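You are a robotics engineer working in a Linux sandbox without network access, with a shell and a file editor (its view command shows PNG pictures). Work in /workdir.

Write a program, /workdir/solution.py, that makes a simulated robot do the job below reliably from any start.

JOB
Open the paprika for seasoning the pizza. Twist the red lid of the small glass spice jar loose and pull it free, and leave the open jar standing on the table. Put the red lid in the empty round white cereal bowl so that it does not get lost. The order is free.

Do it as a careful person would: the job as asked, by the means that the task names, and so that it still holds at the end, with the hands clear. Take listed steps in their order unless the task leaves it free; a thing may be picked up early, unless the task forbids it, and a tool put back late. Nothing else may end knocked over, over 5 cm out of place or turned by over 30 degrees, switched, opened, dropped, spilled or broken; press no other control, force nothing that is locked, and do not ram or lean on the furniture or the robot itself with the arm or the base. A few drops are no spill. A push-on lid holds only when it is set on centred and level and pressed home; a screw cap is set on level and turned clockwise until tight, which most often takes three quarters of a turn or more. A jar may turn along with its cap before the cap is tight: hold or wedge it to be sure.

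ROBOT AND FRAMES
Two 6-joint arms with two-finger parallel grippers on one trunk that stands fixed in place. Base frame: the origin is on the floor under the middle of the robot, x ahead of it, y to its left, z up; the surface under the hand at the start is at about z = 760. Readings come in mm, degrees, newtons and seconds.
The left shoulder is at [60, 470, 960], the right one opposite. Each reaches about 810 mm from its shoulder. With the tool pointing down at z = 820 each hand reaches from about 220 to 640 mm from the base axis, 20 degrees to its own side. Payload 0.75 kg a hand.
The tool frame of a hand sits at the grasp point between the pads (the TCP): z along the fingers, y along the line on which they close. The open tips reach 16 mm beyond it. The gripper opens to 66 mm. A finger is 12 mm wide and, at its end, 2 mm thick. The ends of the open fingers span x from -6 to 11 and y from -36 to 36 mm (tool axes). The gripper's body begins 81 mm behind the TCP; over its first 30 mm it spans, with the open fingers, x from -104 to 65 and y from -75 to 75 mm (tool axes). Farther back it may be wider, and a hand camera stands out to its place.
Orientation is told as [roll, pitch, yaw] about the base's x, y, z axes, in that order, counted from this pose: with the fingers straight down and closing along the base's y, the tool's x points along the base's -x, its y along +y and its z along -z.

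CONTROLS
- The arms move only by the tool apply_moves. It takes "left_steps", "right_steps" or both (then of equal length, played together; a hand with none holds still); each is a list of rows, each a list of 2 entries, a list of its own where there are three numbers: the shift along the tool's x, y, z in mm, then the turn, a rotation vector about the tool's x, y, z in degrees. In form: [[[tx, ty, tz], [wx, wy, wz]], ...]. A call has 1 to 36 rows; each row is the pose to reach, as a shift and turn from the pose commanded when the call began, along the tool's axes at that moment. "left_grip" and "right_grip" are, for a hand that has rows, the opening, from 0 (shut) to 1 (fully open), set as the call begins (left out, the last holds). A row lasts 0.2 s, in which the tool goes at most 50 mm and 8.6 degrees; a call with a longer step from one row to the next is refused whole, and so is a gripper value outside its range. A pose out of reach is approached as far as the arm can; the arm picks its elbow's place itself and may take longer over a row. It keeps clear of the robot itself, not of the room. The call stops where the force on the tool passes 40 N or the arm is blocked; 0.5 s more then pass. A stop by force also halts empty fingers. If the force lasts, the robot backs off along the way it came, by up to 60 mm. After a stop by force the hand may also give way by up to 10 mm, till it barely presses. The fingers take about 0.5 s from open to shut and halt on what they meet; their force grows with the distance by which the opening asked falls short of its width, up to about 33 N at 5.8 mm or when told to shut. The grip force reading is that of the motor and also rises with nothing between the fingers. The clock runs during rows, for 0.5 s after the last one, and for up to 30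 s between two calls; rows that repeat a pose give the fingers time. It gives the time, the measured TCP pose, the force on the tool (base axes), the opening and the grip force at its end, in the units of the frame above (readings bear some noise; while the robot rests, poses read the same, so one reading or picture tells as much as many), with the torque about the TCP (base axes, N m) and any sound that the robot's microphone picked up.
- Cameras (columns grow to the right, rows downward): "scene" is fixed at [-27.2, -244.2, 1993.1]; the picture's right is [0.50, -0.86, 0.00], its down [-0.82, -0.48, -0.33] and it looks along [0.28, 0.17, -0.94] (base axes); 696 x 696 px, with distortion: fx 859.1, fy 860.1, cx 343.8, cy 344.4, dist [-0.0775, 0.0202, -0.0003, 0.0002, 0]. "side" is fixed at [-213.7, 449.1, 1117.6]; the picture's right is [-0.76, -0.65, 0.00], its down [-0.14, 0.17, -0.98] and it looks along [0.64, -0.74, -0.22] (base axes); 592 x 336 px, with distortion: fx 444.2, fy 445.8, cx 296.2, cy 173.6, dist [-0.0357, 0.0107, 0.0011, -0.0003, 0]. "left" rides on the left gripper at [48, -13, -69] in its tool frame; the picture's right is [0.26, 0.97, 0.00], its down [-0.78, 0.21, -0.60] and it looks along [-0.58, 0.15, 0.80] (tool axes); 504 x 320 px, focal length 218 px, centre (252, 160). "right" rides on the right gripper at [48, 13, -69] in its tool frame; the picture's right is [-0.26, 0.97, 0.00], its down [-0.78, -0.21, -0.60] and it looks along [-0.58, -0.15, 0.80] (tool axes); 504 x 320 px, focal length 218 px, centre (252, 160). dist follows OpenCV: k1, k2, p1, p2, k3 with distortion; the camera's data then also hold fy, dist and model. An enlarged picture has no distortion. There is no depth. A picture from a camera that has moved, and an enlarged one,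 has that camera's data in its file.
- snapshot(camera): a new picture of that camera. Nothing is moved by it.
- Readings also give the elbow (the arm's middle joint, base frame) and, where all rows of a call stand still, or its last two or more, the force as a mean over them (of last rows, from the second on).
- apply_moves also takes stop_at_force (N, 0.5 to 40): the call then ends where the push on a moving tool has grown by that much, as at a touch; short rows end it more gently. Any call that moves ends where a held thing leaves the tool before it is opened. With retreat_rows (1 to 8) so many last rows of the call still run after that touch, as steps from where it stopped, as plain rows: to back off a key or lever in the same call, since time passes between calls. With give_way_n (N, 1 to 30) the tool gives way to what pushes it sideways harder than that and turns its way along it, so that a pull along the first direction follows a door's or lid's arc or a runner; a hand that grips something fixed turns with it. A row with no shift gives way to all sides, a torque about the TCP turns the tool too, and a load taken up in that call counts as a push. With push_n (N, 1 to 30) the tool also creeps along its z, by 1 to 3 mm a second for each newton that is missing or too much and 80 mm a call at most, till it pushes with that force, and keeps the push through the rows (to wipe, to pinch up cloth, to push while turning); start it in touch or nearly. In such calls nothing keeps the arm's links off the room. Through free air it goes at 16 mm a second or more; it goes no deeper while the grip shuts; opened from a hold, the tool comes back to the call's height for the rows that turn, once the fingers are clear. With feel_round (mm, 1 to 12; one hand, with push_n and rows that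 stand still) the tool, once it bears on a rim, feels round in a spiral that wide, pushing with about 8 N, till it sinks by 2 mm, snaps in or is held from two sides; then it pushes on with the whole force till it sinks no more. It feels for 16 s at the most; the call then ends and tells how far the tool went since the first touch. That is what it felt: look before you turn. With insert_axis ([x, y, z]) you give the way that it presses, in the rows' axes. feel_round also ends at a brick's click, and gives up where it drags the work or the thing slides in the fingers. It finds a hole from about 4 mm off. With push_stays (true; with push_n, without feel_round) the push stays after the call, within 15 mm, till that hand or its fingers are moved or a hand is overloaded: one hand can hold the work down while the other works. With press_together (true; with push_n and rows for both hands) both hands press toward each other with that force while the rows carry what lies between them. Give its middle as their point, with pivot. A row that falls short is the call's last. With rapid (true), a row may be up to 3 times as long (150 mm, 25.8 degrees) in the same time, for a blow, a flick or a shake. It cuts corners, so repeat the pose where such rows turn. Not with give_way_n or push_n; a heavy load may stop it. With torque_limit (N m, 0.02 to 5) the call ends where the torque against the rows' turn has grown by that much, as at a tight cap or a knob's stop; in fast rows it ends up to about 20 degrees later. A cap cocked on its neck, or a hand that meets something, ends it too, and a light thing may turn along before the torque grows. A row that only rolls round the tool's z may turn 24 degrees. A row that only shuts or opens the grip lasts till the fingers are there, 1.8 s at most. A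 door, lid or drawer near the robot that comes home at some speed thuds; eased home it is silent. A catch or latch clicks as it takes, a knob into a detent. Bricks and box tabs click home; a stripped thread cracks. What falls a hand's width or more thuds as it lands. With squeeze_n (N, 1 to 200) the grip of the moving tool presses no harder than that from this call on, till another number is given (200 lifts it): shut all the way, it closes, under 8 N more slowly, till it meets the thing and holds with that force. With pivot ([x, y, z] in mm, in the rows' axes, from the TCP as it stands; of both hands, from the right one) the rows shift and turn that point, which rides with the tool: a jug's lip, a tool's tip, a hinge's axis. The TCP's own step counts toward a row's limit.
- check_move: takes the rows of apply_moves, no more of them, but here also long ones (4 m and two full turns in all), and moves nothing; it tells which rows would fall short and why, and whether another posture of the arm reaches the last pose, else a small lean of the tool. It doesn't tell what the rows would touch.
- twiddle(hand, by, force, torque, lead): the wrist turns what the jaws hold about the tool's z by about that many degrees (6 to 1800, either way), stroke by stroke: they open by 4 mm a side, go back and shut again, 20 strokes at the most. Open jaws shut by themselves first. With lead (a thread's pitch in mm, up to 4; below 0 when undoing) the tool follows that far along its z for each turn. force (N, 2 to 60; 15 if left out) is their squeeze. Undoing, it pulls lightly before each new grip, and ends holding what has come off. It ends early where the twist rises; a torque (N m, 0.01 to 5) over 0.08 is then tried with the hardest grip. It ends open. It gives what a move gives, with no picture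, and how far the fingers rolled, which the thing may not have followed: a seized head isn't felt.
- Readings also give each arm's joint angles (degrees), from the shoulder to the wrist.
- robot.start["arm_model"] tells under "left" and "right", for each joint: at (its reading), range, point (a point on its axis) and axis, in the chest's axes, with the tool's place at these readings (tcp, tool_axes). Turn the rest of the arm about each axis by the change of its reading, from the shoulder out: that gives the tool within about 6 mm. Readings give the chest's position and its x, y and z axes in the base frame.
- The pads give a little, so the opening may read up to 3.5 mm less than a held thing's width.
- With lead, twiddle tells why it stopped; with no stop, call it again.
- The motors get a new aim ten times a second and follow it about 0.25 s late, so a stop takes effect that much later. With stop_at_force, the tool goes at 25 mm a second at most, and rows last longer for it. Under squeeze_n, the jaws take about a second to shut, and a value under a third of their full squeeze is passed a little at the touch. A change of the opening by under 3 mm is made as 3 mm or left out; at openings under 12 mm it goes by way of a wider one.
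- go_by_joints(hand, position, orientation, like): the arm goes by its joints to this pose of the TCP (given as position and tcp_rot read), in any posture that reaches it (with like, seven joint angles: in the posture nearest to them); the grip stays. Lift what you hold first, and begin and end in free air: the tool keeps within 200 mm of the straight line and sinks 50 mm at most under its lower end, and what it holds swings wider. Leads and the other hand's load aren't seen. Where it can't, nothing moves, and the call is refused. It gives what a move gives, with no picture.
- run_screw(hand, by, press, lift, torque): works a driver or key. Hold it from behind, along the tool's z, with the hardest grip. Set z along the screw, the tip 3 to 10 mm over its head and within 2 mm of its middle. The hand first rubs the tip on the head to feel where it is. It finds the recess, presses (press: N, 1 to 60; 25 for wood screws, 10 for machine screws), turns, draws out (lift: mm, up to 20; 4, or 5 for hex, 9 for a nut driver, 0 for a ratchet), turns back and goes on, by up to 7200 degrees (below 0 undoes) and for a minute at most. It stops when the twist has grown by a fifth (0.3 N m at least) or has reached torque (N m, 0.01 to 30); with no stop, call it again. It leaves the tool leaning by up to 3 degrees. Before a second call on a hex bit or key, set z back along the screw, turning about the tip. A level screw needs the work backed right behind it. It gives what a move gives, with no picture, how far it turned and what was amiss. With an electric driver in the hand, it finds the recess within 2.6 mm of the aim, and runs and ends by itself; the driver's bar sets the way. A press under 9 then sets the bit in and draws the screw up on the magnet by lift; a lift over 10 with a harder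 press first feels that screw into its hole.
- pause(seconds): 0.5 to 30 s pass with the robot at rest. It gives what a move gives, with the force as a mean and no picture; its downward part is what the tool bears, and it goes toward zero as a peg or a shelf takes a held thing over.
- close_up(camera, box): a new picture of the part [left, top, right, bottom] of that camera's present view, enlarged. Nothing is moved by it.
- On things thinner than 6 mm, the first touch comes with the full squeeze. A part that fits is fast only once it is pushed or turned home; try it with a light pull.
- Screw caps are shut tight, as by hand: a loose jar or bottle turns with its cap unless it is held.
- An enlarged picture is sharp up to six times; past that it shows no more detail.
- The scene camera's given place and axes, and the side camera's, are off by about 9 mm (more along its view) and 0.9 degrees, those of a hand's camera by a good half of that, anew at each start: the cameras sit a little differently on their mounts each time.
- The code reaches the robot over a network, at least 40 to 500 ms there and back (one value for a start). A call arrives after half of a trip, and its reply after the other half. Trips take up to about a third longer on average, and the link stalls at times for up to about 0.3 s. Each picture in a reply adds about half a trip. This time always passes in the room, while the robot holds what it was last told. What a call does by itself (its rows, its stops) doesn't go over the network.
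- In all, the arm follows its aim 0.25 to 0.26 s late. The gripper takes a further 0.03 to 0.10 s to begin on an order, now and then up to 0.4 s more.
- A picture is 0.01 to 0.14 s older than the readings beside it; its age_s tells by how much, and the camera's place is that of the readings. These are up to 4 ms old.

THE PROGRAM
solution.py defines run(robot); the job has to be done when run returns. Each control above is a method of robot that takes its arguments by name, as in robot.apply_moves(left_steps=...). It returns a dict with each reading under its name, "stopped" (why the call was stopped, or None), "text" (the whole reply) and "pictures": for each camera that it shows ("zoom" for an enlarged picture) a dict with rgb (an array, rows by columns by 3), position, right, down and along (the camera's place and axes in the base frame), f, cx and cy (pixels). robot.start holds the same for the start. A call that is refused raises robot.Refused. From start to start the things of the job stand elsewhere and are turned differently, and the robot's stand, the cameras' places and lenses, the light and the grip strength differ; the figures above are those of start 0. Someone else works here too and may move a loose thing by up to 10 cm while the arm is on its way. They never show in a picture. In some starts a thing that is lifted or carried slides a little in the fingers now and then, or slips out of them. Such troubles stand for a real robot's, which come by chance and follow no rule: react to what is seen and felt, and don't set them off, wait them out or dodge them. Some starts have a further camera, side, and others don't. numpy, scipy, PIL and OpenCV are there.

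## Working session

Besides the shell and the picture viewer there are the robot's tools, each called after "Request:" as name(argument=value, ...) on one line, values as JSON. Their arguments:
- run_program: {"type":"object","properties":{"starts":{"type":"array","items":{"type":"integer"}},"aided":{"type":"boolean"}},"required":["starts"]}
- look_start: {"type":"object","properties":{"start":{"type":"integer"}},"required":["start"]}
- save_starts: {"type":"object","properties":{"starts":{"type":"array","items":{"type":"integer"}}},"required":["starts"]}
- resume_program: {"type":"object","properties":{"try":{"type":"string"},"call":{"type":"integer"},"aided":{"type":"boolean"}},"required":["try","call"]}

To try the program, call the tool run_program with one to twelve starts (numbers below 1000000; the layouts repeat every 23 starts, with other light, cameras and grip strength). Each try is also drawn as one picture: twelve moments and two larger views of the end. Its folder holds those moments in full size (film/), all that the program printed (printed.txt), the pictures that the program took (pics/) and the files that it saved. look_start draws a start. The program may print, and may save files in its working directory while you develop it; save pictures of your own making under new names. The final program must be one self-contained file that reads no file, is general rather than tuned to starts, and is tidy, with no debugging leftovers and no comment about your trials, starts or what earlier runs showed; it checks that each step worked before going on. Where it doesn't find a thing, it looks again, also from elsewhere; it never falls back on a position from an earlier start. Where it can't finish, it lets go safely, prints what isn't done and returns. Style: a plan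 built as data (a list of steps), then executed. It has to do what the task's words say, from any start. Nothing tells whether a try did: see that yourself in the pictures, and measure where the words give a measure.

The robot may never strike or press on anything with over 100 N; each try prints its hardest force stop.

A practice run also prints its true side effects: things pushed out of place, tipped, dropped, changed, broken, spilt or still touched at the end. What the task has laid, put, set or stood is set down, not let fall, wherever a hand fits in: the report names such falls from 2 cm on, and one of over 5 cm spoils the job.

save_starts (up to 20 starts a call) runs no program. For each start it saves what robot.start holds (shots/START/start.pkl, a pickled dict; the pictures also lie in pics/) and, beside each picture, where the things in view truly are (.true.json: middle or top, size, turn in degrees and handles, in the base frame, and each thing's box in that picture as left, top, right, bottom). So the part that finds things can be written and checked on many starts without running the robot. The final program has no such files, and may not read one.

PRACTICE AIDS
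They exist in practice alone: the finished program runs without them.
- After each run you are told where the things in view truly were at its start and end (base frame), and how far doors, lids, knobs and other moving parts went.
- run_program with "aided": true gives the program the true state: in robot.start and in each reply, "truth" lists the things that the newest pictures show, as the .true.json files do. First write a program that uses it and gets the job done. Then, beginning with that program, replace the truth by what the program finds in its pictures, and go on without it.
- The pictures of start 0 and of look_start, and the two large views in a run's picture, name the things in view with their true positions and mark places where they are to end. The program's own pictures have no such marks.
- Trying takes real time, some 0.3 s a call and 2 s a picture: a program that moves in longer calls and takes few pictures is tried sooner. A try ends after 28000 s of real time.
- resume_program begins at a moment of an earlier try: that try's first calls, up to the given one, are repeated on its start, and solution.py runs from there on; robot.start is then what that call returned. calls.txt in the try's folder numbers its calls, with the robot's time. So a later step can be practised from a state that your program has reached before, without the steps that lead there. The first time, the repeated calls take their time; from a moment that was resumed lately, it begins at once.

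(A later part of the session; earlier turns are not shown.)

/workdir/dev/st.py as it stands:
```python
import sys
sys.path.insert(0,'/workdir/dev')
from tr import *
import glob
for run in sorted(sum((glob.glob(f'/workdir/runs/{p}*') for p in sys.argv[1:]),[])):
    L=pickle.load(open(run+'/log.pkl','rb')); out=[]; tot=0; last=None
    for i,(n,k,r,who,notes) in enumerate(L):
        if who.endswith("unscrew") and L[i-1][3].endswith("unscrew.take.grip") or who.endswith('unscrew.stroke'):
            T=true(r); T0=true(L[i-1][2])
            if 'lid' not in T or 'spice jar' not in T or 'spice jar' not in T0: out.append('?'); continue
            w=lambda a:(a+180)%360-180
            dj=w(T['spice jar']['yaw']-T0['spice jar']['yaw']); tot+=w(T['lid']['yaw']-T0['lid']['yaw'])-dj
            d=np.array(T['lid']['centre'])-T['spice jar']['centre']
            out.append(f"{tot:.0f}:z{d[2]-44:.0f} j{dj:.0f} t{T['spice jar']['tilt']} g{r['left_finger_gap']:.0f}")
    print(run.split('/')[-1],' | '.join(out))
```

Request:
run_program(starts=[46,47,48,50,51,54,55,56,58,59,60,61], aided=true)

```text
start 46: the program ran to its end; ended at 204 s after 130 calls; force stops 0; side effects: none; picture: runs/014_start46/film.png
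truly, at the start (base frame, mm): spice jar middle [364.0, 38.0, 810.0], turned -125.0 degrees; lid middle [364.0, 38.0, 854.0], turned -125.0 degrees; small bowl middle [334.0, -140.0, 794.0], turned 64.0 degrees; salt shaker middle [420.0, 270.0, 804.0], turned -90.0 degrees; mozzarella piece middle [582.0, 5.0, 794.0], turned -80.0 degrees; mozzarella crumb middle [577.0, 30.0, 772.0], turned -82.0 degrees; mozzarella piece middle [584.0, -19.0, 795.0], turned -87.0 degrees; mozzarella piece middle [599.0, 35.0, 790.0], turned -100.0 degrees; mozzarella piece middle [603.0, 8.0, 791.0], turned -92.0 degrees; mozzarella piece middle [597.0, -11.0, 778.0], turned -88.0 degrees; mozzarella piece middle [621.0, -13.0, 801.0], turned -56.0 degrees; mozzarella piece middle [613.0, 15.0, 778.0], turned -104.0 degrees; mozzarella piece middle [597.0, -35.0, 784.0], turned -98.0 degrees; mozzarella piece middle [614.0, -42.0, 805.0], turned -89.0 degrees; square bowl middle [634.0, 15.0, 804.0], turned -90.0 degrees; mozzarella crumb middle [627.0, 37.0, 769.0], turned -88.0 degrees
truly, at the end (base frame, mm): spice jar middle [369.0, 36.0, 810.0], turned -122.0 degrees; lid middle [333.0, -149.0, 777.0], turned 100.0 degrees; small bowl middle [334.0, -140.0, 794.0], turned 64.0 degrees; salt shaker middle [420.0, 270.0, 804.0], turned -90.0 degrees; flowered plate middle [636.0, 217.0, 769.0], turned -90.0 degrees
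Done: the open jar stands on the table and its lid lies in the bowl.

start 47: the program ran to its end; ended at 209 s after 137 calls; force stops 0; side effects: none; picture: runs/014_start47/film.png
truly, at the start (base frame, mm): spice jar middle [338.0, 48.0, 810.0], turned -137.0 degrees; lid middle [338.0, 48.0, 854.0], turned -137.0 degrees; small bowl middle [388.0, -327.0, 794.0], turned 1.0 degrees; salt shaker middle [420.0, 170.0, 804.0], turned -90.0 degrees; mozzarella piece middle [584.0, -119.0, 795.0], turned -87.0 degrees; mozzarella piece middle [614.0, -142.0, 805.0], turned -89.0 degrees; mozzarella piece middle [582.0, -95.0, 794.0], turned -80.0 degrees; mozzarella piece middle [597.0, -135.0, 784.0], turned -98.0 degrees; mozzarella piece middle [621.0, -113.0, 801.0], turned -56.0 degrees; mozzarella piece middle [638.0, -148.0, 798.0], turned -91.0 degrees; mozzarella piece middle [603.0, -92.0, 791.0], turned -92.0 degrees; mozzarella piece middle [625.0, -139.0, 785.0], turned -95.0 degrees; mozzarella piece middle [628.0, -113.0, 786.0], turned -84.0 degrees; mozzarella piece middle [599.0, -65.0, 790.0], turned -100.0 degrees; square bowl middle [634.0, -85.0, 804.0], turned -90.0 degrees; mozzarella piece middle [649.0, -132.0, 780.0], turned -87.0 degrees
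truly, at the end (base frame, mm): spice jar middle [339.0, 46.0, 810.0], turned -137.0 degrees; lid middle [389.0, -320.0, 777.0], turned 73.0 degrees; small bowl middle [388.0, -322.0, 794.0], turned 2.0 degrees; salt shaker middle [420.0, 170.0, 804.0], turned -90.0 degrees; pastry brush middle [520.0, 480.0, 766.0], turned -85.0 degrees; wooden spoon middle [600.0, 450.0, 768.0], turned -94.0 degrees; mozzarella piece middle [584.0, -119.0, 795.0], turned -87.0 degrees; mozzarella piece middle [614.0, -142.0, 805.0], turned -89.0 degrees; mozzarella piece middle [597.0, -135.0, 784.0], turned -98.0 degrees
Done: the open jar stands on the table and its lid lies in the bowl.

start 48: the program ran to its end; ended at 240 s after 158 calls; force stops 0; side effects: none; picture: runs/014_start48/film.png
truly, at the start (base frame, mm): spice jar middle [425.0, 87.0, 810.0], turned -69.0 degrees; lid middle [425.0, 87.0, 854.0], turned -69.0 degrees; small bowl middle [409.0, -172.0, 794.0], turned -172.0 degrees; salt shaker middle [470.0, 220.0, 804.0], turned -90.0 degrees; mozzarella piece middle [634.0, -69.0, 795.0], turned -87.0 degrees; mozzarella piece middle [632.0, -44.0, 794.0], turned -80.0 degrees; mozzarella crumb middle [627.0, -20.0, 772.0], turned -82.0 degrees; mozzarella piece middle [647.0, -85.0, 784.0], turned -98.0 degrees; mozzarella piece middle [664.0, -92.0, 805.0], turned -89.0 degrees; mozzarella piece middle [653.0, -42.0, 791.0], turned -92.0 degrees; mozzarella piece middle [647.0, -61.0, 778.0], turned -88.0 degrees; mozzarella piece middle [649.0, -14.0, 790.0], turned -100.0 degrees; mozzarella piece middle [671.0, -63.0, 801.0], turned -56.0 degrees; mozzarella piece middle [663.0, -35.0, 778.0], turned -104.0 degrees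; mozzarella piece middle [675.0, -89.0, 785.0], turned -95.0 degrees; mozzarella piece middle [678.0, -63.0, 786.0], turned -84.0 degrees
truly, at the end (base frame, mm): spice jar middle [391.0, 31.0, 810.0], turned -56.0 degrees; lid middle [400.0, -172.0, 777.0], turned 134.0 degrees; small bowl middle [409.0, -172.0, 794.0], turned -172.0 degrees; salt shaker middle [470.0, 220.0, 804.0], turned -90.0 degrees
Done: the open jar stands on the table and its lid lies in the bowl.

start 50: the program ran to its end; ended at 252 s after 160 calls; force stops 0; side effects: none; picture: runs/014_start50/film.png
truly, at the start (base frame, mm): spice jar middle [445.0, 135.0, 810.0], turned -18.0 degrees; lid middle [445.0, 135.0, 854.0], turned -18.0 degrees; small bowl middle [502.0, -164.0, 794.0], turned -7.0 degrees; salt shaker middle [470.0, 320.0, 804.0], turned -90.0 degrees
truly, at the end (base frame, mm): spice jar middle [452.0, -17.0, 810.0], turned -4.0 degrees; lid middle [499.0, -166.0, 777.0], turned -151.0 degrees; small bowl middle [500.0, -166.0, 794.0], turned -8.0 degrees; salt shaker middle [470.0, 320.0, 804.0], turned -90.0 degrees; pizza pan middle [440.0, -680.0, 769.0], turned -90.0 degrees; pastry brush middle [570.0, 630.0, 766.0], turned -85.0 degrees
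Done: the open jar stands on the table and its lid lies in the bowl.

start 51: the program ran to its end; ended at 214 s after 133 calls; force stops 0; side effects: none; picture: runs/014_start51/film.png
truly, at the start (base frame, mm): spice jar middle [325.0, 29.0, 810.0], turned 48.0 degrees; lid middle [325.0, 29.0, 854.0], turned 48.0 degrees; small bowl middle [384.0, -121.0, 794.0], turned -61.0 degrees; salt shaker middle [420.0, 270.0, 804.0], turned -90.0 degrees; mozzarella piece middle [584.0, -19.0, 795.0], turned -87.0 degrees; mozzarella piece middle [582.0, 5.0, 794.0], turned -80.0 degrees; mozzarella piece middle [614.0, -42.0, 805.0], turned -89.0 degrees; mozzarella piece middle [597.0, -35.0, 784.0], turned -98.0 degrees; mozzarella crumb middle [577.0, 30.0, 772.0], turned -82.0 degrees; mozzarella piece middle [597.0, -11.0, 778.0], turned -88.0 degrees; mozzarella piece middle [621.0, -13.0, 801.0], turned -56.0 degrees; mozzarella piece middle [599.0, 35.0, 790.0], turned -100.0 degrees; mozzarella piece middle [603.0, 8.0, 791.0], turned -92.0 degrees; mozzarella piece middle [638.0, -48.0, 798.0], turned -91.0 degrees; mozzarella piece middle [625.0, -39.0, 785.0], turned -95.0 degrees; mozzarella piece middle [628.0, -13.0, 786.0], turned -84.0 degrees
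truly, at the end (base frame, mm): spice jar middle [328.0, 30.0, 810.0], turned 54.0 degrees; lid middle [389.0, -120.0, 777.0], turned -93.0 degrees; small bowl middle [384.0, -121.0, 794.0], turned -61.0 degrees; salt shaker middle [420.0, 270.0, 804.0], turned -90.0 degrees; flowered plate middle [636.0, 217.0, 769.0], turned -90.0 degrees
Trouble: the robot refused go_by_joints: it found no way there; nothing moved.
Done: the open jar stands on the table and its lid lies in the bowl.

start 54: the program ran to its end; ended at 325 s after 169 calls; force stops 0; side effects: none; picture: runs/014_start54/film.png
truly, at the start (base frame, mm): spice jar middle [379.0, 111.0, 810.0], turned 71.0 degrees; lid middle [379.0, 111.0, 854.0], turned 71.0 degrees; small bowl middle [345.0, -29.0, 794.0], turned 112.0 degrees; mozzarella piece middle [634.0, -19.0, 795.0], turned -87.0 degrees; mozzarella piece middle [632.0, 5.0, 794.0], turned -80.0 degrees; salt shaker middle [470.0, 270.0, 804.0], turned -90.0 degrees; mozzarella piece middle [664.0, -42.0, 805.0], turned -89.0 degrees; mozzarella piece middle [647.0, -35.0, 784.0], turned -98.0 degrees; mozzarella piece middle [671.0, -13.0, 801.0], turned -56.0 degrees; mozzarella piece middle [653.0, 8.0, 791.0], turned -92.0 degrees; mozzarella piece middle [649.0, 35.0, 790.0], turned -100.0 degrees; mozzarella piece middle [675.0, -39.0, 785.0], turned -95.0 degrees; mozzarella piece middle [688.0, -48.0, 798.0], turned -91.0 degrees; mozzarella piece middle [678.0, -13.0, 786.0], turned -84.0 degrees; square bowl middle [684.0, 15.0, 804.0], turned -90.0 degrees; mozzarella piece middle [699.0, -32.0, 780.0], turned -87.0 degrees
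truly, at the end (base frame, mm): spice jar middle [380.0, 121.0, 810.0], turned 82.0 degrees; lid middle [344.0, -39.0, 777.0], turned -19.0 degrees; small bowl middle [345.0, -29.0, 794.0], turned 112.0 degrees; salt shaker middle [470.0, 270.0, 804.0], turned -90.0 degrees
Done: the open jar stands on the table and its lid lies in the bowl.

start 55: the program ran to its end; ended at 195 s after 132 calls; force stops 0; side effects: none; picture: runs/014_start55/film.png
truly, at the start (base frame, mm): spice jar middle [324.0, 37.0, 810.0], turned -63.0 degrees; lid middle [324.0, 37.0, 854.0], turned -63.0 degrees; small bowl middle [350.0, -113.0, 794.0], turned 116.0 degrees; salt shaker middle [420.0, 220.0, 804.0], turned -90.0 degrees; mozzarella piece middle [584.0, -69.0, 795.0], turned -87.0 degrees; mozzarella piece middle [582.0, -45.0, 794.0], turned -80.0 degrees; mozzarella piece middle [614.0, -92.0, 805.0], turned -89.0 degrees; mozzarella piece middle [597.0, -85.0, 784.0], turned -98.0 degrees; mozzarella crumb middle [577.0, -20.0, 772.0], turned -82.0 degrees; mozzarella piece middle [621.0, -63.0, 801.0], turned -56.0 degrees; mozzarella piece middle [603.0, -42.0, 791.0], turned -92.0 degrees; mozzarella piece middle [597.0, -61.0, 778.0], turned -88.0 degrees; mozzarella piece middle [599.0, -15.0, 790.0], turned -100.0 degrees; mozzarella piece middle [638.0, -98.0, 798.0], turned -91.0 degrees; mozzarella piece middle [625.0, -89.0, 785.0], turned -95.0 degrees; mozzarella piece middle [628.0, -63.0, 786.0], turned -84.0 degrees
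truly, at the end (base frame, mm): spice jar middle [327.0, 35.0, 810.0], turned -61.0 degrees; lid middle [355.0, -119.0, 777.0], turned 166.0 degrees; small bowl middle [351.0, -114.0, 794.0], turned 115.0 degrees; salt shaker middle [420.0, 220.0, 804.0], turned -90.0 degrees; pastry brush middle [520.0, 530.0, 766.0], turned -85.0 degrees; wooden spoon middle [600.0, 500.0, 768.0], turned -94.0 degrees
Done: the open jar stands on the table and its lid lies in the bowl.

start 56: the program ran to its end; ended at 286 s after 156 calls; force stops 0; side effects: none; picture: runs/014_start56/film.png
truly, at the start (base frame, mm): spice jar middle [371.0, 96.0, 810.0], turned 95.0 degrees; lid middle [371.0, 96.0, 854.0], turned 95.0 degrees; small bowl middle [342.0, -140.0, 794.0], turned 119.0 degrees; mozzarella piece middle [582.0, -95.0, 794.0], turned -80.0 degrees; mozzarella piece middle [584.0, -119.0, 795.0], turned -87.0 degrees; salt shaker middle [420.0, 170.0, 804.0], turned -90.0 degrees; mozzarella crumb middle [576.0, -70.0, 772.0], turned -82.0 degrees; mozzarella piece middle [614.0, -142.0, 805.0], turned -89.0 degrees; mozzarella piece middle [597.0, -135.0, 784.0], turned -98.0 degrees; mozzarella piece middle [603.0, -92.0, 791.0], turned -92.0 degrees; mozzarella piece middle [597.0, -111.0, 778.0], turned -88.0 degrees; mozzarella piece middle [621.0, -113.0, 801.0], turned -56.0 degrees; mozzarella piece middle [599.0, -65.0, 790.0], turned -100.0 degrees; mozzarella piece middle [613.0, -85.0, 778.0], turned -104.0 degrees; mozzarella piece middle [625.0, -139.0, 785.0], turned -95.0 degrees; square bowl middle [634.0, -85.0, 804.0], turned -90.0 degrees
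truly, at the end (base frame, mm): spice jar middle [347.0, 32.0, 810.0], turned 95.0 degrees; lid middle [343.0, -139.0, 777.0], turned -32.0 degrees; small bowl middle [342.0, -140.0, 794.0], turned 118.0 degrees; salt shaker middle [420.0, 170.0, 804.0], turned -90.0 degrees; pastry brush middle [520.0, 480.0, 766.0], turned -85.0 degrees; wooden spoon middle [600.0, 450.0, 768.0], turned -94.0 degrees; mozzarella piece middle [584.0, -119.0, 795.0], turned -87.0 degrees; mozzarella piece middle [614.0, -142.0, 805.0], turned -89.0 degrees; mozzarella piece middle [597.0, -135.0, 784.0], turned -98.0 degrees
Done: the open jar stands on the table and its lid lies in the bowl.

start 58: the program ran to its end; ended at 316 s after 168 calls; force stops 0; side effects: none; picture: runs/014_start58/film.png
truly, at the start (base frame, mm): spice jar middle [432.0, 111.0, 810.0], turned 152.0 degrees; lid middle [432.0, 111.0, 854.0], turned 152.0 degrees; small bowl middle [470.0, -129.0, 794.0], turned 94.0 degrees; salt shaker middle [470.0, 270.0, 804.0], turned -90.0 degrees; mozzarella piece middle [632.0, 5.0, 794.0], turned -80.0 degrees; mozzarella crumb middle [627.0, 30.0, 772.0], turned -82.0 degrees; mozzarella piece middle [634.0, -19.0, 795.0], turned -87.0 degrees; mozzarella piece middle [649.0, 35.0, 790.0], turned -100.0 degrees; mozzarella piece middle [653.0, 8.0, 791.0], turned -92.0 degrees
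truly, at the end (base frame, mm): spice jar middle [429.0, 42.0, 810.0], turned 149.0 degrees; lid middle [462.0, -132.0, 777.0], turned 41.0 degrees; small bowl middle [470.0, -129.0, 794.0], turned 94.0 degrees; salt shaker middle [470.0, 270.0, 804.0], turned -90.0 degrees; pastry brush middle [570.0, 580.0, 766.0], turned -85.0 degrees
Done: the open jar stands on the table and its lid lies in the bowl.

start 59: the program ran to its end; ended at 242 s after 154 calls; force stops 0; side effects: none; picture: runs/014_start59/film.png
truly, at the start (base frame, mm): spice jar middle [418.0, 96.0, 810.0], turned 87.0 degrees; lid middle [418.0, 96.0, 854.0], turned 87.0 degrees; small bowl middle [440.0, -60.0, 794.0], turned -133.0 degrees; salt shaker middle [520.0, 270.0, 804.0], turned -90.0 degrees
truly, at the end (base frame, mm): spice jar middle [417.0, 94.0, 810.0], turned 87.0 degrees; lid middle [439.0, -62.0, 777.0], turned -21.0 degrees; small bowl middle [439.0, -61.0, 794.0], turned -134.0 degrees; salt shaker middle [520.0, 270.0, 804.0], turned -90.0 degrees
Done: the open jar stands on the table and its lid lies in the bowl.

start 60: the program ran to its end; ended at 380 s after 190 calls; force stops 0; side effects: none; picture: runs/014_start60/film.png
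truly, at the start (base frame, mm): spice jar middle [372.0, 146.0, 810.0], turned 118.0 degrees; lid middle [372.0, 146.0, 854.0], turned 118.0 degrees; small bowl middle [513.0, -163.0, 794.0], turned 175.0 degrees; salt shaker middle [470.0, 320.0, 804.0], turned -90.0 degrees; mozzarella piece middle [632.0, 55.0, 794.0], turned -80.0 degrees; mozzarella crumb middle [627.0, 80.0, 772.0], turned -82.0 degrees; mozzarella piece middle [649.0, 85.0, 790.0], turned -100.0 degrees; mozzarella piece middle [634.0, 31.0, 795.0], turned -87.0 degrees
truly, at the end (base frame, mm): spice jar middle [378.0, 49.0, 810.0], turned 117.0 degrees; lid middle [512.0, -158.0, 777.0], turned -19.0 degrees; small bowl middle [513.0, -163.0, 794.0], turned 175.0 degrees; salt shaker middle [470.0, 320.0, 804.0], turned -90.0 degrees; pizza pan middle [440.0, -680.0, 769.0], turned -90.0 degrees
Trouble: the jar is not where it was set down.
Done: the open jar stands on the table and its lid lies in the bowl.

start 61: the program ran to its end; ended at 243 s after 171 calls; force stops 0; side effects: none; picture: runs/014_start61/film.png
truly, at the start (base frame, mm): spice jar middle [452.0, 153.0, 810.0], turned 42.0 degrees; lid middle [452.0, 153.0, 854.0], turned 42.0 degrees; small bowl middle [370.0, -105.0, 794.0], turned 139.0 degrees; salt shaker middle [420.0, 220.0, 804.0], turned -90.0 degrees; mozzarella piece middle [584.0, -69.0, 795.0], turned -87.0 degrees; mozzarella piece middle [582.0, -44.0, 794.0], turned -80.0 degrees; mozzarella piece middle [614.0, -92.0, 805.0], turned -89.0 degrees; mozzarella piece middle [597.0, -85.0, 784.0], turned -98.0 degrees; mozzarella piece middle [603.0, -42.0, 791.0], turned -92.0 degrees; mozzarella piece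 middle [597.0, -61.0, 778.0], turned -88.0 degrees; mozzarella piece middle [621.0, -63.0, 801.0], turned -56.0 degrees; mozzarella piece middle [599.0, -14.0, 790.0], turned -100.0 degrees; mozzarella piece middle [613.0, -35.0, 778.0], turned -104.0 degrees; mozzarella piece middle [625.0, -89.0, 785.0], turned -95.0 degrees; mozzarella piece middle [638.0, -98.0, 798.0], turned -91.0 degrees; square bowl middle [634.0, -35.0, 804.0], turned -90.0 degrees
truly, at the end (base frame, mm): spice jar middle [334.0, 93.0, 810.0], turned 44.0 degrees; lid middle [369.0, -107.0, 777.0], turned -74.0 degrees; small bowl middle [370.0, -105.0, 794.0], turned 139.0 degrees; salt shaker middle [420.0, 220.0, 804.0], turned -90.0 degrees; pastry brush middle [520.0, 530.0, 766.0], turned -85.0 degrees; wooden spoon middle [600.0, 500.0, 768.0], turned -94.0 degrees
Done: the open jar stands on the table and its lid lies in the bowl.
```

```bash
cd /workdir; python3 dev/sm.py 014; cat runs/014_start60/printed.txt | tail -5; python3 dev/tr.py 014_start60 30 62 | cut -c1-160
```

```text
014_start46 [c2 sh(0,0) h-70 st(38, 60, 60) ] strokes 5 tilt 3 F 33 b:lay_l0.60
014_start47 [c10 sh(0,0) h-60 st(38, 60, 60) ] strokes 5 tilt 1 F 27 b:lay_l0.58
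014_start48 [c39 sh(-40,-60) h-90 st(38, 60, 60) left]  jar(-37,-59,0)@41-56:fetch_jar strokes 5 tilt 3 F 23 b:lay_l0.65
014_start50 [c59 sh(0,-160) h-100 st(38, 50, 60) left]  jar(3,-155,0)@41-59:fetch_jar strokes 5 tilt 2 F 28 b:lay_l0.62
014_start51 [c0 sh(0,0) h-90 st(38, 60, 60) ] strokes 5 tilt 3 F 27 b:lay_l0.60
014_start54 [c34 sh(0,0) h-70 st(45, 50, 40) ] strokes 8 tilt 8 F 26 
014_start55 [c2 sh(0,0) h-70 st(38, 60, 60) ] strokes 5 tilt 2 F 27 l:look_0.00
014_start56 [c52 sh(-20,-60) h-60 st(38, 60, 60) left]  jar(-19,-62,0)@41-54:fetch_jar strokes 5 tilt 2 F 23 b:lay_l0.62
014_start58 [c57 sh(0,-60) h-70 st(45, 50, 50) left]  jar(2,-63,0)@41-54:fetch_jar strokes 6 tilt 7 F 27 
014_start59 [c40 sh(0,0) h-80 st(45, 40, 40) ] strokes 7 tilt 1 F 22 l:look_0.00 b:lay_l0.56
014_start60 [c48 sh(0,-100) h-100 st(38, 50, 60) left]  jar(0,-99,0)@41-56:fetch_jar [c4 sh(0,0) h-100 st(38, 50, 60) ] strokes 5 tilt 4 F 26 
014_start61 [c136 sh(-120,-60) h-70 st(38, 50, 50) left]  jar(-120,-61,0)@41-58:fetch_jar strokes 6 tilt 4 F 23 
Trouble: the jar is not where it was set down.
Done: the open jar stands on the table and its lid lies in the bowl.
/workdir/runs/014_start60 191
30 fetch_jar l (338,191,1005) e(-3,5,1) F(-9,9,-3) g66.0
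31 fetch_jar.close_in l (354,172,955) e(-0,1,7) F(2,-2,8) g66.0
33 fetch_jar.close_in.sight.look  lid (376,140,848) q0.85 T: jar(372,146,810)y118t0 lid(372,146,854)y118t0
34 fetch_jar.close_in l (368,152,888) e(1,2,3) F(-4,5,5) g66.0
36 fetch_jar.close_in.sight.look  lid (374,141,852) q0.81
37 fetch_jar.take.reach l (374,142,852) e(3,-1,7) F(3,-3,7) g66.0
38 fetch_jar.take.reach l (373,140,822) e(3,-2,8) F(3,-2,7) g66.0
39 fetch_jar.take.grip l (373,140,822) e(3,-2,7) F(2,-2,9) g41.1
40 fetch_jar.check_unmoved.view  spot lid (699,-84,854) q0.60 T: jar(373,146,810)y118t0 lid(373,146,854)y118t0
41 fetch_jar.check_unmoved.view  spot bowl (525,-165,828) q1.00
42 fetch_jar l (369,144,822) e(-2,2,-10) F(2,-2,-8) g41.1
43 fetch_jar l (366,147,834) e(-5,5,-16) F(-2,2,-12) g41.1
44 fetch_jar l (369,127,850) e(-2,2,-1) F(-8,11,-3) g41.1
45 fetch_jar l (369,112,838) e(-2,4,1) F(-10,13,3) g41.1
46 fetch_jar l (370,95,836) e(-0,3,1) F(-11,14,0) g41.1
47 fetch_jar l (370,78,836) e(-0,2,1) F(-11,15,0) g41.1
48 fetch_jar l (371,62,837) e(0,3,2) F(-11,16,1) g41.1
49 fetch_jar l (370,46,835) e(-1,4,1) F(-10,15,0) g41.1
50 fetch_jar.release l (373,40,824) e(2,-2,15) F(-5,8,15) g41.1
51 fetch_jar.release.grip l (373,40,824) e(3,-2,15) F(1,0,1) g66.0
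52 fetch_jar.search.park.withdraw l (368,47,838) e(-3,5,-20) F(-1,3,-10) g66.0
53 fetch_jar.search.park.withdraw l (359,57,947) e(1,1,-18) F(-2,1,-10) g66.0
54 fetch_jar.search.park.travel l (293,368,1008) e(3,-2,-2) F(13,-6,4) g66.0
55 fetch_jar.search.park.travel r (291,-371,1010) e(1,-1,-0) F(1,0,0) g66.0
56 fetch_jar.search.view  spot lid (384,42,854) q0.88 T: jar(373,47,810)y116t0 lid(373,47,854)y116t0
57 fetch_jar.search.view  spot lid (342,66,854) q0.98
58 let_go.release.grip r (291,-371,1010) e(1,-1,-0) F(1,0,0) g66.0
59 let_go.park.travel r (291,-371,1010) e(1,-1,-0) F(1,2,-0) g66.0
60 let_go.release.grip l (292,369,1007) e(2,-1,-3) F(8,-4,1) g66.0
61 let_go.park.travel l (292,369,1007) e(2,-1,-3) F(8,-4,0) g66.0
62 look_around.search.park.travel l (292,369,1007) e(2,-1,-3) F(7,-3,-1) g66.0
```

```bash
cd /workdir && python3 dev/st.py 014 | cut -c1-220; python3 dev/tr.py 014_start54 38 100 | cut -c1-150
```

```text
014_start46 57:z1 j2 t1 g41 | 115:z2 j1 t2 g41 | 174:z2 j0 t3 g41 | 233:z3 j0 t3 g41 | 292:z5 j1 t2 g41
014_start47 59:z1 j0 t1 g41 | 120:z2 j0 t1 g41 | 182:z3 j0 t0 g41 | 243:z3 j0 t1 g41 | 305:z4 j-1 t0 g41
014_start48 42:z1 j14 t2 g39 | 100:z2 j0 t2 g39 | 160:z3 j-1 t2 g39 | 219:z3 j-1 t1 g39 | 279:z4 j0 t1 g39
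014_start50 46:z1 j14 t2 g40 | 106:z2 j0 t1 g39 | 166:z3 j0 t1 g39 | 225:z3 j0 t1 g39 | 284:z5 j0 t1 g39
014_start51 52:z1 j5 t1 g39 | 110:z2 j0 t1 g39 | 168:z3 j0 t2 g39 | 226:z3 j0 t2 g39 | 284:z4 j1 t1 g39
014_start54 28:z1 j12 t0 g39 | 69:z1 j-1 t0 g39 | 109:z2 j0 t0 g39 | 149:z2 j0 t0 g39 | 188:z3 j0 t0 g39 | 228:z3 j0 t1 g39 | 267:z3 j1 t5 g39 | 307:z4 j0 t8 g39
014_start55 57:z1 j1 t2 g41 | 115:z1 j0 t2 g41 | 173:z2 j0 t3 g41 | 231:z3 j0 t3 g41 | 289:z4 j1 t1 g41
014_start56 60:z2 j1 t2 g40 | 122:z1 j0 t2 g40 | 184:z2 j0 t2 g40 | 245:z3 j1 t3 g39 | 306:z9 j0 t1 g39
014_start58 52:z1 j0 t6 g40 | 104:z2 j-1 t6 g39 | 157:z2 j-1 t6 g39 | 208:z3 j0 t7 g39 | 259:z3 j0 t7 g39 | 311:z5 j0 t6 g39
014_start59 40:z1 j1 t1 g41 | 81:z2 j0 t1 g41 | 122:z2 j0 t1 g41 | 163:z3 j0 t1 g41 | 205:z3 j0 t2 g41 | 245:z3 j1 t2 g41 | 286:z6 j0 t1 g41
014_start60 56:z1 j2 t1 g40 | 115:z2 j0 t1 g40 | 174:z3 j-1 t1 g40 | 232:z3 j0 t1 g40 | 291:z4 j0 t3 g40
014_start61 47:z1 j2 t1 g38 | 97:z1 j0 t2 g38 | 146:z2 j0 t3 g38 | 195:z2 j0 t3 g38 | 244:z3 j0 t3 g38 | 292:z4 j1 t0 g38
/workdir/runs/014_start54 170
38 hold_jar.check_unmoved.view  spot bowl (342,-42,828) q1.00 T: jar(379,111,810)y71t0 lid(379,111,854)y71t0
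39 hold_jar.take.reach l (393,139,822) e(-2,4,-4) F(-8,6,9) g66.0
40 hold_jar.take.reach l (398,119,796) e(-2,4,-5) F(-6,6,8) g66.0
41 hold_jar.take.grip l (398,118,797) e(-2,3,-5) F(-3,3,6) g40.8
42 unscrew r (326,45,976) e(-0,-5,2) F(-6,-15,-0) g66.0
43 unscrew.close_in r (344,69,928) e(-1,-3,3) F(-6,-14,2) g66.0
45 unscrew.close_in.sight.look  lid (385,115,852) q0.88 T: jar(383,111,810)y72t0 lid(384,111,855)y72t0
46 unscrew.close_in r (366,90,894) e(-1,-3,4) F(-8,-18,3) g66.0
48 unscrew.close_in.sight.look  lid (384,114,852) q0.98
49 unscrew.close_in r (374,101,877) e(-1,-2,3) F(-9,-19,3) g66.0
51 unscrew.close_in.sight.look  lid (384,114,851) q0.96 T: jar(384,111,810)y72t0 lid(384,111,855)y72t0
52 unscrew.take.reach r (378,108,863) e(-2,-2,3) F(-9,-18,3) g66.0
53 unscrew.take.reach r (381,111,855) e(-2,-2,3) F(-9,-19,4) g66.0
54 unscrew.take.grip r (382,112,855) e(-2,-1,3) F(-8,-16,4) g37.5
55 unscrew r (380,115,854) e(-6,2,2) F(-17,-19,2) g37.5
56 unscrew.release.grip r (380,114,854) e(-6,2,2) F(-6,-7,-0) g66.0
57 unscrew r (384,97,892) e(-0,0,-18) F(15,20,-4) g66.0
58 unscrew r (368,93,895) e(-0,-3,-21) F(3,5,-7) g66.0
59 unscrew.close_in r (374,100,876) e(-1,-3,2) F(-8,-18,3) g66.0
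61 unscrew.close_in.sight.look  lid (383,118,852) q0.98 T: jar(383,115,810)y84t0 lid(383,115,855)y112t0
62 unscrew.take.reach r (378,110,864) e(-1,-2,3) F(-9,-20,3) g66.0
63 unscrew.take.reach r (381,115,856) e(-0,-2,4) F(-8,-20,4) g66.0
64 unscrew.take.grip r (381,116,856) e(-0,-1,4) F(-8,-16,4) g37.8
65 unscrew r (378,115,856) e(-6,2,3) F(-16,-18,2) g37.8
66 unscrew.release.grip r (378,115,856) e(-7,2,3) F(-8,-8,-0) g66.0
67 unscrew r (383,101,892) e(-1,0,-18) F(12,17,-5) g66.0
68 unscrew r (368,95,897) e(0,-4,-20) F(0,-1,-7) g66.0
69 unscrew.close_in r (373,105,876) e(-1,-2,2) F(-8,-17,3) g66.0
71 unscrew.close_in.sight.look  lid (383,117,852) q0.98 T: jar(382,114,810)y83t0 lid(382,114,855)y152t0
72 unscrew.take.reach r (379,111,864) e(-0,-2,2) F(-8,-17,4) g66.0
73 unscrew.take.reach r (380,114,855) e(-0,-2,1) F(-9,-19,4) g66.0
74 unscrew.take.grip r (380,115,855) e(0,-1,1) F(-5,-9,4) g37.2
75 unscrew r (379,114,854) e(-6,1,0) F(-16,-17,1) g37.2
76 unscrew.release.grip r (378,114,854) e(-6,1,0) F(-6,-7,-1) g66.0
77 unscrew r (382,98,893) e(-1,-1,-17) F(15,20,-4) g66.0
78 unscrew r (367,95,897) e(-0,-3,-20) F(3,5,-7) g66.0
79 unscrew.close_in r (372,103,878) e(-1,-3,4) F(-8,-17,3) g66.0
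81 unscrew.close_in.sight.look  lid (383,117,853) q1.00 T: jar(382,114,810)y83t0 lid(382,114,856)y-168t0
82 unscrew.take.reach r (377,110,864) e(-1,-3,3) F(-8,-18,3) g66.0
83 unscrew.take.reach r (381,115,856) e(-1,-2,3) F(-11,-19,4) g66.0
84 unscrew.take.grip r (381,116,856) e(-0,-2,4) F(-7,-15,5) g37.8
85 unscrew r (379,116,855) e(-6,2,3) F(-17,-17,2) g37.8
86 unscrew.release.grip r (379,116,855) e(-6,2,3) F(-6,-8,-0) g65.7
87 unscrew r (382,100,892) e(-1,1,-18) F(14,20,-4) g65.7
88 unscrew r (367,94,896) e(0,-4,-21) F(1,-1,-8) g65.7
89 unscrew.close_in r (372,104,878) e(-1,-2,3) F(-7,-14,3) g65.7
91 unscrew.close_in.sight.look  lid (383,118,853) q1.00 T: jar(383,114,810)y83t0 lid(383,114,856)y-128t0
92 unscrew.take.reach r (378,110,864) e(-1,-3,2) F(-8,-18,4) g65.7
93 unscrew.take.reach r (381,114,856) e(-1,-4,1) F(-10,-19,3) g65.7
94 unscrew.take.grip r (381,116,856) e(-1,-2,2) F(-6,-14,4) g37.2
95 unscrew r (379,115,855) e(-6,1,1) F(-16,-16,2) g37.2
96 unscrew.release.grip r (378,115,856) e(-6,1,1) F(-6,-8,-0) g66.0
97 unscrew r (384,100,892) e(0,-0,-19) F(7,10,-5) g66.0
98 unscrew r (368,96,898) e(0,-3,-20) F(3,3,-6) g66.0
99 unscrew.close_in r (374,105,877) e(-1,-2,2) F(-8,-18,4) g66.0
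```

```bash
cd /workdir && python3 dev/tr.py 014_start54 101 170 | cut -c1-160; python3 dev/tr.py 014_start58 55 82 | cut -c1-160
```

```text
/workdir/runs/014_start54 170
101 unscrew.close_in.sight.look  lid (383,117,854) q0.96 T: jar(382,114,810)y83t0 lid(382,114,857)y-89t0
102 unscrew.take.reach r (378,111,866) e(-1,-2,3) F(-9,-18,3) g66.0
103 unscrew.take.reach r (380,115,857) e(-1,-1,2) F(-9,-20,4) g66.0
104 unscrew.take.grip r (380,115,857) e(-1,-1,2) F(-6,-14,2) g37.8
105 unscrew r (379,114,856) e(-6,2,2) F(-18,-17,1) g37.8
106 unscrew.pull_lid r (378,112,856) e(-7,-1,-18) F(-8,-5,-7) g37.8
107 unscrew.pull_lid r (379,109,857) e(-6,-3,-29) F(-9,-10,-12) g37.8
108 unscrew.pull_lid r (379,107,858) e(-6,-5,-41) F(-4,-2,-16) g37.8
109 unscrew.pull_lid r (379,105,859) e(-6,-7,-52) F(-0,3,-20) g37.8
110 unscrew.pull_lid r (385,112,858) e(0,-0,4) F(2,1,5) g37.8
111 unscrew.release.grip r (385,112,858) e(0,-0,4) F(9,10,2) g66.0
112 unscrew r (382,101,895) e(-1,1,-17) F(14,20,-5) g66.0
113 unscrew r (367,96,899) e(-0,-2,-19) F(4,6,-7) g66.0
114 unscrew.close_in r (373,104,878) e(-1,-3,2) F(-9,-18,3) g66.0
116 unscrew.close_in.sight.look  lid (385,112,855) q0.85 T: jar(384,114,811)y83t6 lid(385,109,858)y-50t6
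117 unscrew.take.reach r (379,108,866) e(-1,-2,2) F(-8,-19,3) g66.0
118 unscrew.take.reach r (383,109,859) e(-1,-2,2) F(-9,-19,4) g66.0
119 unscrew.take.grip r (383,110,859) e(-1,-1,2) F(-8,-16,5) g37.5
120 unscrew r (385,112,858) e(-0,-1,1) F(-9,-12,2) g37.5
121 unscrew.pull_lid r (382,109,859) e(-3,-3,-18) F(-7,-8,-7) g37.5
122 unscrew.pull_lid r (382,108,859) e(-3,-5,-30) F(-6,-6,-11) g37.5
123 unscrew.pull_lid r (381,106,860) e(-4,-6,-41) F(-3,-2,-17) g37.5
124 unscrew.pull_lid r (381,105,863) e(-4,-8,-50) F(-5,-5,-20) g37.5
125 unscrew.pull_lid r (387,111,863) e(2,-1,6) F(3,1,6) g37.5
126 unscrew.release.grip r (387,112,863) e(2,-1,6) F(8,9,1) g66.0
127 unscrew r (386,96,894) e(1,1,-18) F(15,19,-5) g66.0
128 unscrew r (369,91,901) e(0,-3,-19) F(1,1,-6) g66.0
129 unscrew.close_in r (375,101,882) e(-1,-1,5) F(-6,-13,3) g66.0
131 unscrew.close_in.sight.look  lid (386,112,858) q0.94 T: jar(384,114,814)y82t8 lid(386,108,861)y-11t8
132 unscrew.take.reach r (380,105,868) e(-1,-2,4) F(-9,-19,3) g66.0
133 unscrew.take.reach r (385,109,862) e(-0,-1,4) F(-10,-19,3) g66.0
134 unscrew.take.grip r (385,110,862) e(-1,-0,5) F(-4,-6,4) g38.4
135 unscrew r (384,112,861) e(-1,-1,3) F(-15,-21,3) g38.4
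136 unscrew.pull_lid r (384,111,864) e(-2,-1,-13) F(-8,-11,-4) g38.4
137 unscrew.pull_lid r (383,110,866) e(-3,-3,-24) F(-3,-4,-8) g38.4
138 unscrew.pull_lid r (383,109,877) e(-3,-4,-25) F(-2,-2,-9) g38.4
139 unscrew.pull_lid r (384,110,889) e(-2,-2,-25) F(1,1,-8) g38.4
140 lay_lid r (384,111,928) e(-2,-2,-25) F(-2,-4,-9) g38.4
141 lay_lid r (308,-93,955) e(2,2,-8) F(11,14,1) g37.8
142 lay_lid r (307,-95,942) e(1,0,4) F(5,7,5) g37.8
144 lay_lid.sight.look  bowl (348,-30,824) q0.71 T: jar(383,114,812)y82t8 lid(306,-98,940)y-12t32
145 lay_lid r (314,-82,912) e(-1,-2,2) F(-9,-15,-1) g37.8
147 lay_lid.sight.look  bowl (348,-29,824) q0.75 T: jar(383,114,812)y82t8 lid(313,-84,911)y-12t33
148 lay_lid.lay_down.reach r (348,-30,841) e(-1,-2,4) F(-9,-16,1) g37.8
149 lay_lid.lay_down.reach r (352,-25,801) e(3,2,8) F(3,4,5) g37.2
150 lay_lid.lay_down r (352,-25,795) e(3,2,8) F(4,4,6) g37.2
151 lay_lid.lay_down r (351,-25,789) e(3,2,7) F(2,2,6) g37.2
152 lay_lid.lay_down r (351,-25,785) e(3,2,8) F(1,1,4) g37.2
153 lay_lid.lay_down r (352,-24,785) e(3,3,12) F(2,2,10) g37.2
154 lay_lid.lay_down.grip r (352,-24,785) e(4,4,12) F(3,6,1) g53.1
155 lay_lid.lay_down r (346,-31,844) e(-3,-4,-19) F(-2,-2,-9) g53.1
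156 lay_lid.lay_down.grip r (346,-30,845) e(-2,-3,-17) F(2,1,-7) g66.0
157 lay_lid r (316,-77,914) e(1,3,-11) F(10,16,-3) g66.0
159 lay_lid.sight.look  lid (348,-38,768) q0.92 T: jar(383,114,812)y82t8 lid(344,-39,777)y-19t0
161 lay_lid.sight.look  bowl (347,-30,824) q0.85
162 lay_lid.park.withdraw r (313,-81,959) e(-2,-2,-15) F(-1,-1,-10) g66.0
163 lay_lid.park.withdraw r (313,-81,960) e(-2,-1,-14) F(-1,-1,-8) g66.0
164 lay_lid.park.travel r (292,-370,1011) e(2,-0,1) F(11,5,4) g66.0
165 release_jar.release.grip l (398,117,794) e(-2,2,-8) F(1,1,-1) g66.0
166 release_jar.park.withdraw l (397,117,834) e(-3,3,-18) F(8,-5,-10) g66.0
167 release_jar.park.withdraw l (375,180,953) e(-1,-2,-12) F(12,-6,-6) g66.0
168 release_jar.park.travel.by_joints l (288,371,1000) e(-2,1,-10) F(2,-2,-9) g66.0
169 check_jar.view  T: jar(380,121,810)y82t0 lid(344,-39,777)y-19t0
/workdir/runs/014_start58 169
55 hold_jar.travel.by_joints l (394,160,968) e(3,2,-0) F(1,-1,5) g65.9
56 hold_jar.close_in l (393,159,908) e(2,1,-1) F(2,-1,7) g65.9
58 hold_jar.close_in.sight.look  lid (447,37,849) q0.94 T: jar(434,46,810)y151t0 lid(434,46,854)y151t0
59 hold_jar.close_in l (425,92,864) e(-4,4,-6) F(-10,9,5) g65.9
61 hold_jar.close_in.sight.look  lid (442,41,851) q0.88
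62 hold_jar.check_unmoved.view  spot lid (423,39,854) q1.00
63 hold_jar.check_unmoved.view  spot bowl (465,-135,828) q1.00
64 hold_jar.take.reach l (435,65,825) e(-3,4,-8) F(-10,8,7) g65.9
65 hold_jar.take.reach l (440,45,803) e(-4,4,-7) F(-10,10,7) g65.9
66 hold_jar.take.grip l (440,45,803) e(-3,3,-7) F(-8,9,7) g39.5
67 unscrew r (376,-22,977) e(-0,-4,3) F(-7,-13,-0) g65.9
68 unscrew.close_in r (392,2,928) e(-3,-2,2) F(-9,-13,1) g65.9
70 unscrew.close_in.sight.look  lid (437,52,861) q0.94 T: jar(434,46,811)y149t6 lid(438,47,856)y149t6
71 unscrew.close_in r (417,30,903) e(-2,-1,4) F(-11,-15,0) g65.9
73 unscrew.close_in.sight.look  lid (437,51,861) q0.92 T: jar(434,45,811)y149t6 lid(438,47,856)y149t6
74 unscrew.close_in r (425,39,884) e(-3,-1,2) F(-10,-15,4) g65.9
76 unscrew.close_in.sight.look  lid (437,50,860) q0.96
77 unscrew.take.reach r (431,44,873) e(-2,-1,3) F(-10,-15,3) g65.9
78 unscrew.take.reach r (437,48,868) e(-0,-1,7) F(-10,-16,6) g65.9
79 unscrew.take.grip r (437,48,866) e(-0,-0,5) F(-11,-18,3) g37.8
80 unscrew r (441,48,865) e(1,1,5) F(-18,-16,2) g37.8
81 unscrew.release.grip r (441,49,866) e(1,1,5) F(-3,-3,4) g65.7
82 unscrew r (439,35,898) e(-1,2,-20) F(12,11,-6) g65.7
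```

```bash
cd /workdir && cat dev/st.py; python3 dev/st.py 013 | cut -c1-200;python3 dev/st.py 012 | cut -c1-200; python3 dev/st.py 011 | cut -c1-220
```

```text
import sys
sys.path.insert(0,'/workdir/dev')
from tr import *
import glob
for run in sorted(sum((glob.glob(f'/workdir/runs/{p}*') for p in sys.argv[1:]),[])):
    L=pickle.load(open(run+'/log.pkl','rb')); out=[]; tot=0; last=None
    for i,(n,k,r,who,notes) in enumerate(L):
        if who.endswith("unscrew") and L[i-1][3].endswith("unscrew.take.grip") or who.endswith('unscrew.stroke'):
            T=true(r); T0=true(L[i-1][2])
            if 'lid' not in T or 'spice jar' not in T or 'spice jar' not in T0: out.append('?'); continue
            w=lambda a:(a+180)%360-180
            dj=w(T['spice jar']['yaw']-T0['spice jar']['yaw']); tot+=w(T['lid']['yaw']-T0['lid']['yaw'])-dj
            d=np.array(T['lid']['centre'])-T['spice jar']['centre']
            out.append(f"{tot:.0f}:z{d[2]-44:.0f} j{dj:.0f} t{T['spice jar']['tilt']} g{r['left_finger_gap']:.0f}")
    print(run.split('/')[-1],' | '.join(out))
013_start11 57:z1 j2 t1 g40 | 117:z2 j0 t0 g40 | 176:z3 j0 t0 g40 | 235:z3 j0 t0 g40 | 294:z4 j0 t1 g40
013_start17 52:z1 j7 t1 g40 | 112:z2 j-1 t1 g40 | 174:z3 j-1 t2 g39 | 235:z3 j-1 t2 g39 | 295:z6 j0 t1 g39
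013_start22 36:z1 j4 t1 g39 | 79:z2 j0 t1 g39 | 122:z2 j0 t2 g39 | 165:z3 j0 t2 g39 | 208:z3 j0 t2 g38 | 252:z4 j0 t2 g38 | 294:z4 j0 t1 g38
013_start3 55:z1 j3 t2 g39 | 114:z2 j0 t2 g39 | 174:z2 j-1 t2 g39 | 235:z4 j-1 t2 g39 | 295:z4 j0 t3 g39
013_start6 59:z2 j3 t2 g39 | 121:z2 j0 t2 g39 | 182:z2 j1 t2 g39 | 243:z4 j0 t2 g39 | 305:z9 j0 t2 g39
013_start7 58:z1 j1 t1 g41 | 119:z1 j0 t3 g41 | 180:z3 j0 t2 g41 | 241:z3 j0 t2 g41 | 302:z7 j0 t2 g41
012_start0 58:z1 j0 t0 g41 | 116:z2 j0 t1 g41 | 175:z3 j0 t1 g41 | 233:z3 j0 t1 g41 | 292:z4 j0 t1 g41
012_start17 
012_start22 
012_start3 
012_start6 
012_start7 
011_start15 57:z1 j2 t1 g40 | 116:z2 j0 t1 g40 | 176:z2 j-1 t3 g40 | 234:z3 j0 t3 g40 | 294:z4 j0 t2 g39 | 353:z4 j0 t2 g39
011_start17 40:z1 j9 t2 g37 | 89:z1 j0 t2 g37 | 139:z2 j0 t3 g37 | 189:z2 j0 t4 g37 | 237:z3 j1 t5 g37 | 287:z5 j0 t6 g37 | 337:z6 j0 t6 g37
011_start2 59:z1 j0 t1 g38 | 118:z2 j0 t0 g38 | 176:z3 j0 t1 g38 | 234:z3 j0 t1 g38 | 293:z4 j0 t0 g38 | 352:z4 j0 t0 g38
011_start3 
011_start5 58:z1 j0 t1 g38 | 116:z2 j0 t0 g38 | 174:z3 j0 t1 g38 | 232:z3 j0 t1 g38 | 290:z4 j1 t2 g38 | 349:z5 j1 t2 g38
011_start6 41:z1 j0 t0 g38 | 83:z1 j0 t0 g38 | 125:z2 j0 t0 g38 | 167:z2 j0 t0 g38 | 209:z3 j0 t0 g38 | 250:z3 j0 t0 g38 | 291:z7 j0 t0 g38 | 332:z9 j0 t0 g38 | 341:z7 j25 t3 g36
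011_start7 50:z1 j1 t1 g39 | 100:z1 j1 t2 g39 | 151:z2 j1 t2 g39 | 203:z2 j-1 t2 g39 | 254:z3 j0 t3 g39 | 306:z9 j0 t3 g39 | 315:z7 j34 t3 g36
011_start8 48:z1 j1 t1 g38 | 98:z2 j0 t1 g38 | 148:z2 j0 t2 g38 | 197:z2 j0 t3 g38 | 247:z3 j-1 t3 g38 | 297:z4 j0 t3 g38 | 347:z4 j0 t3 g38
```

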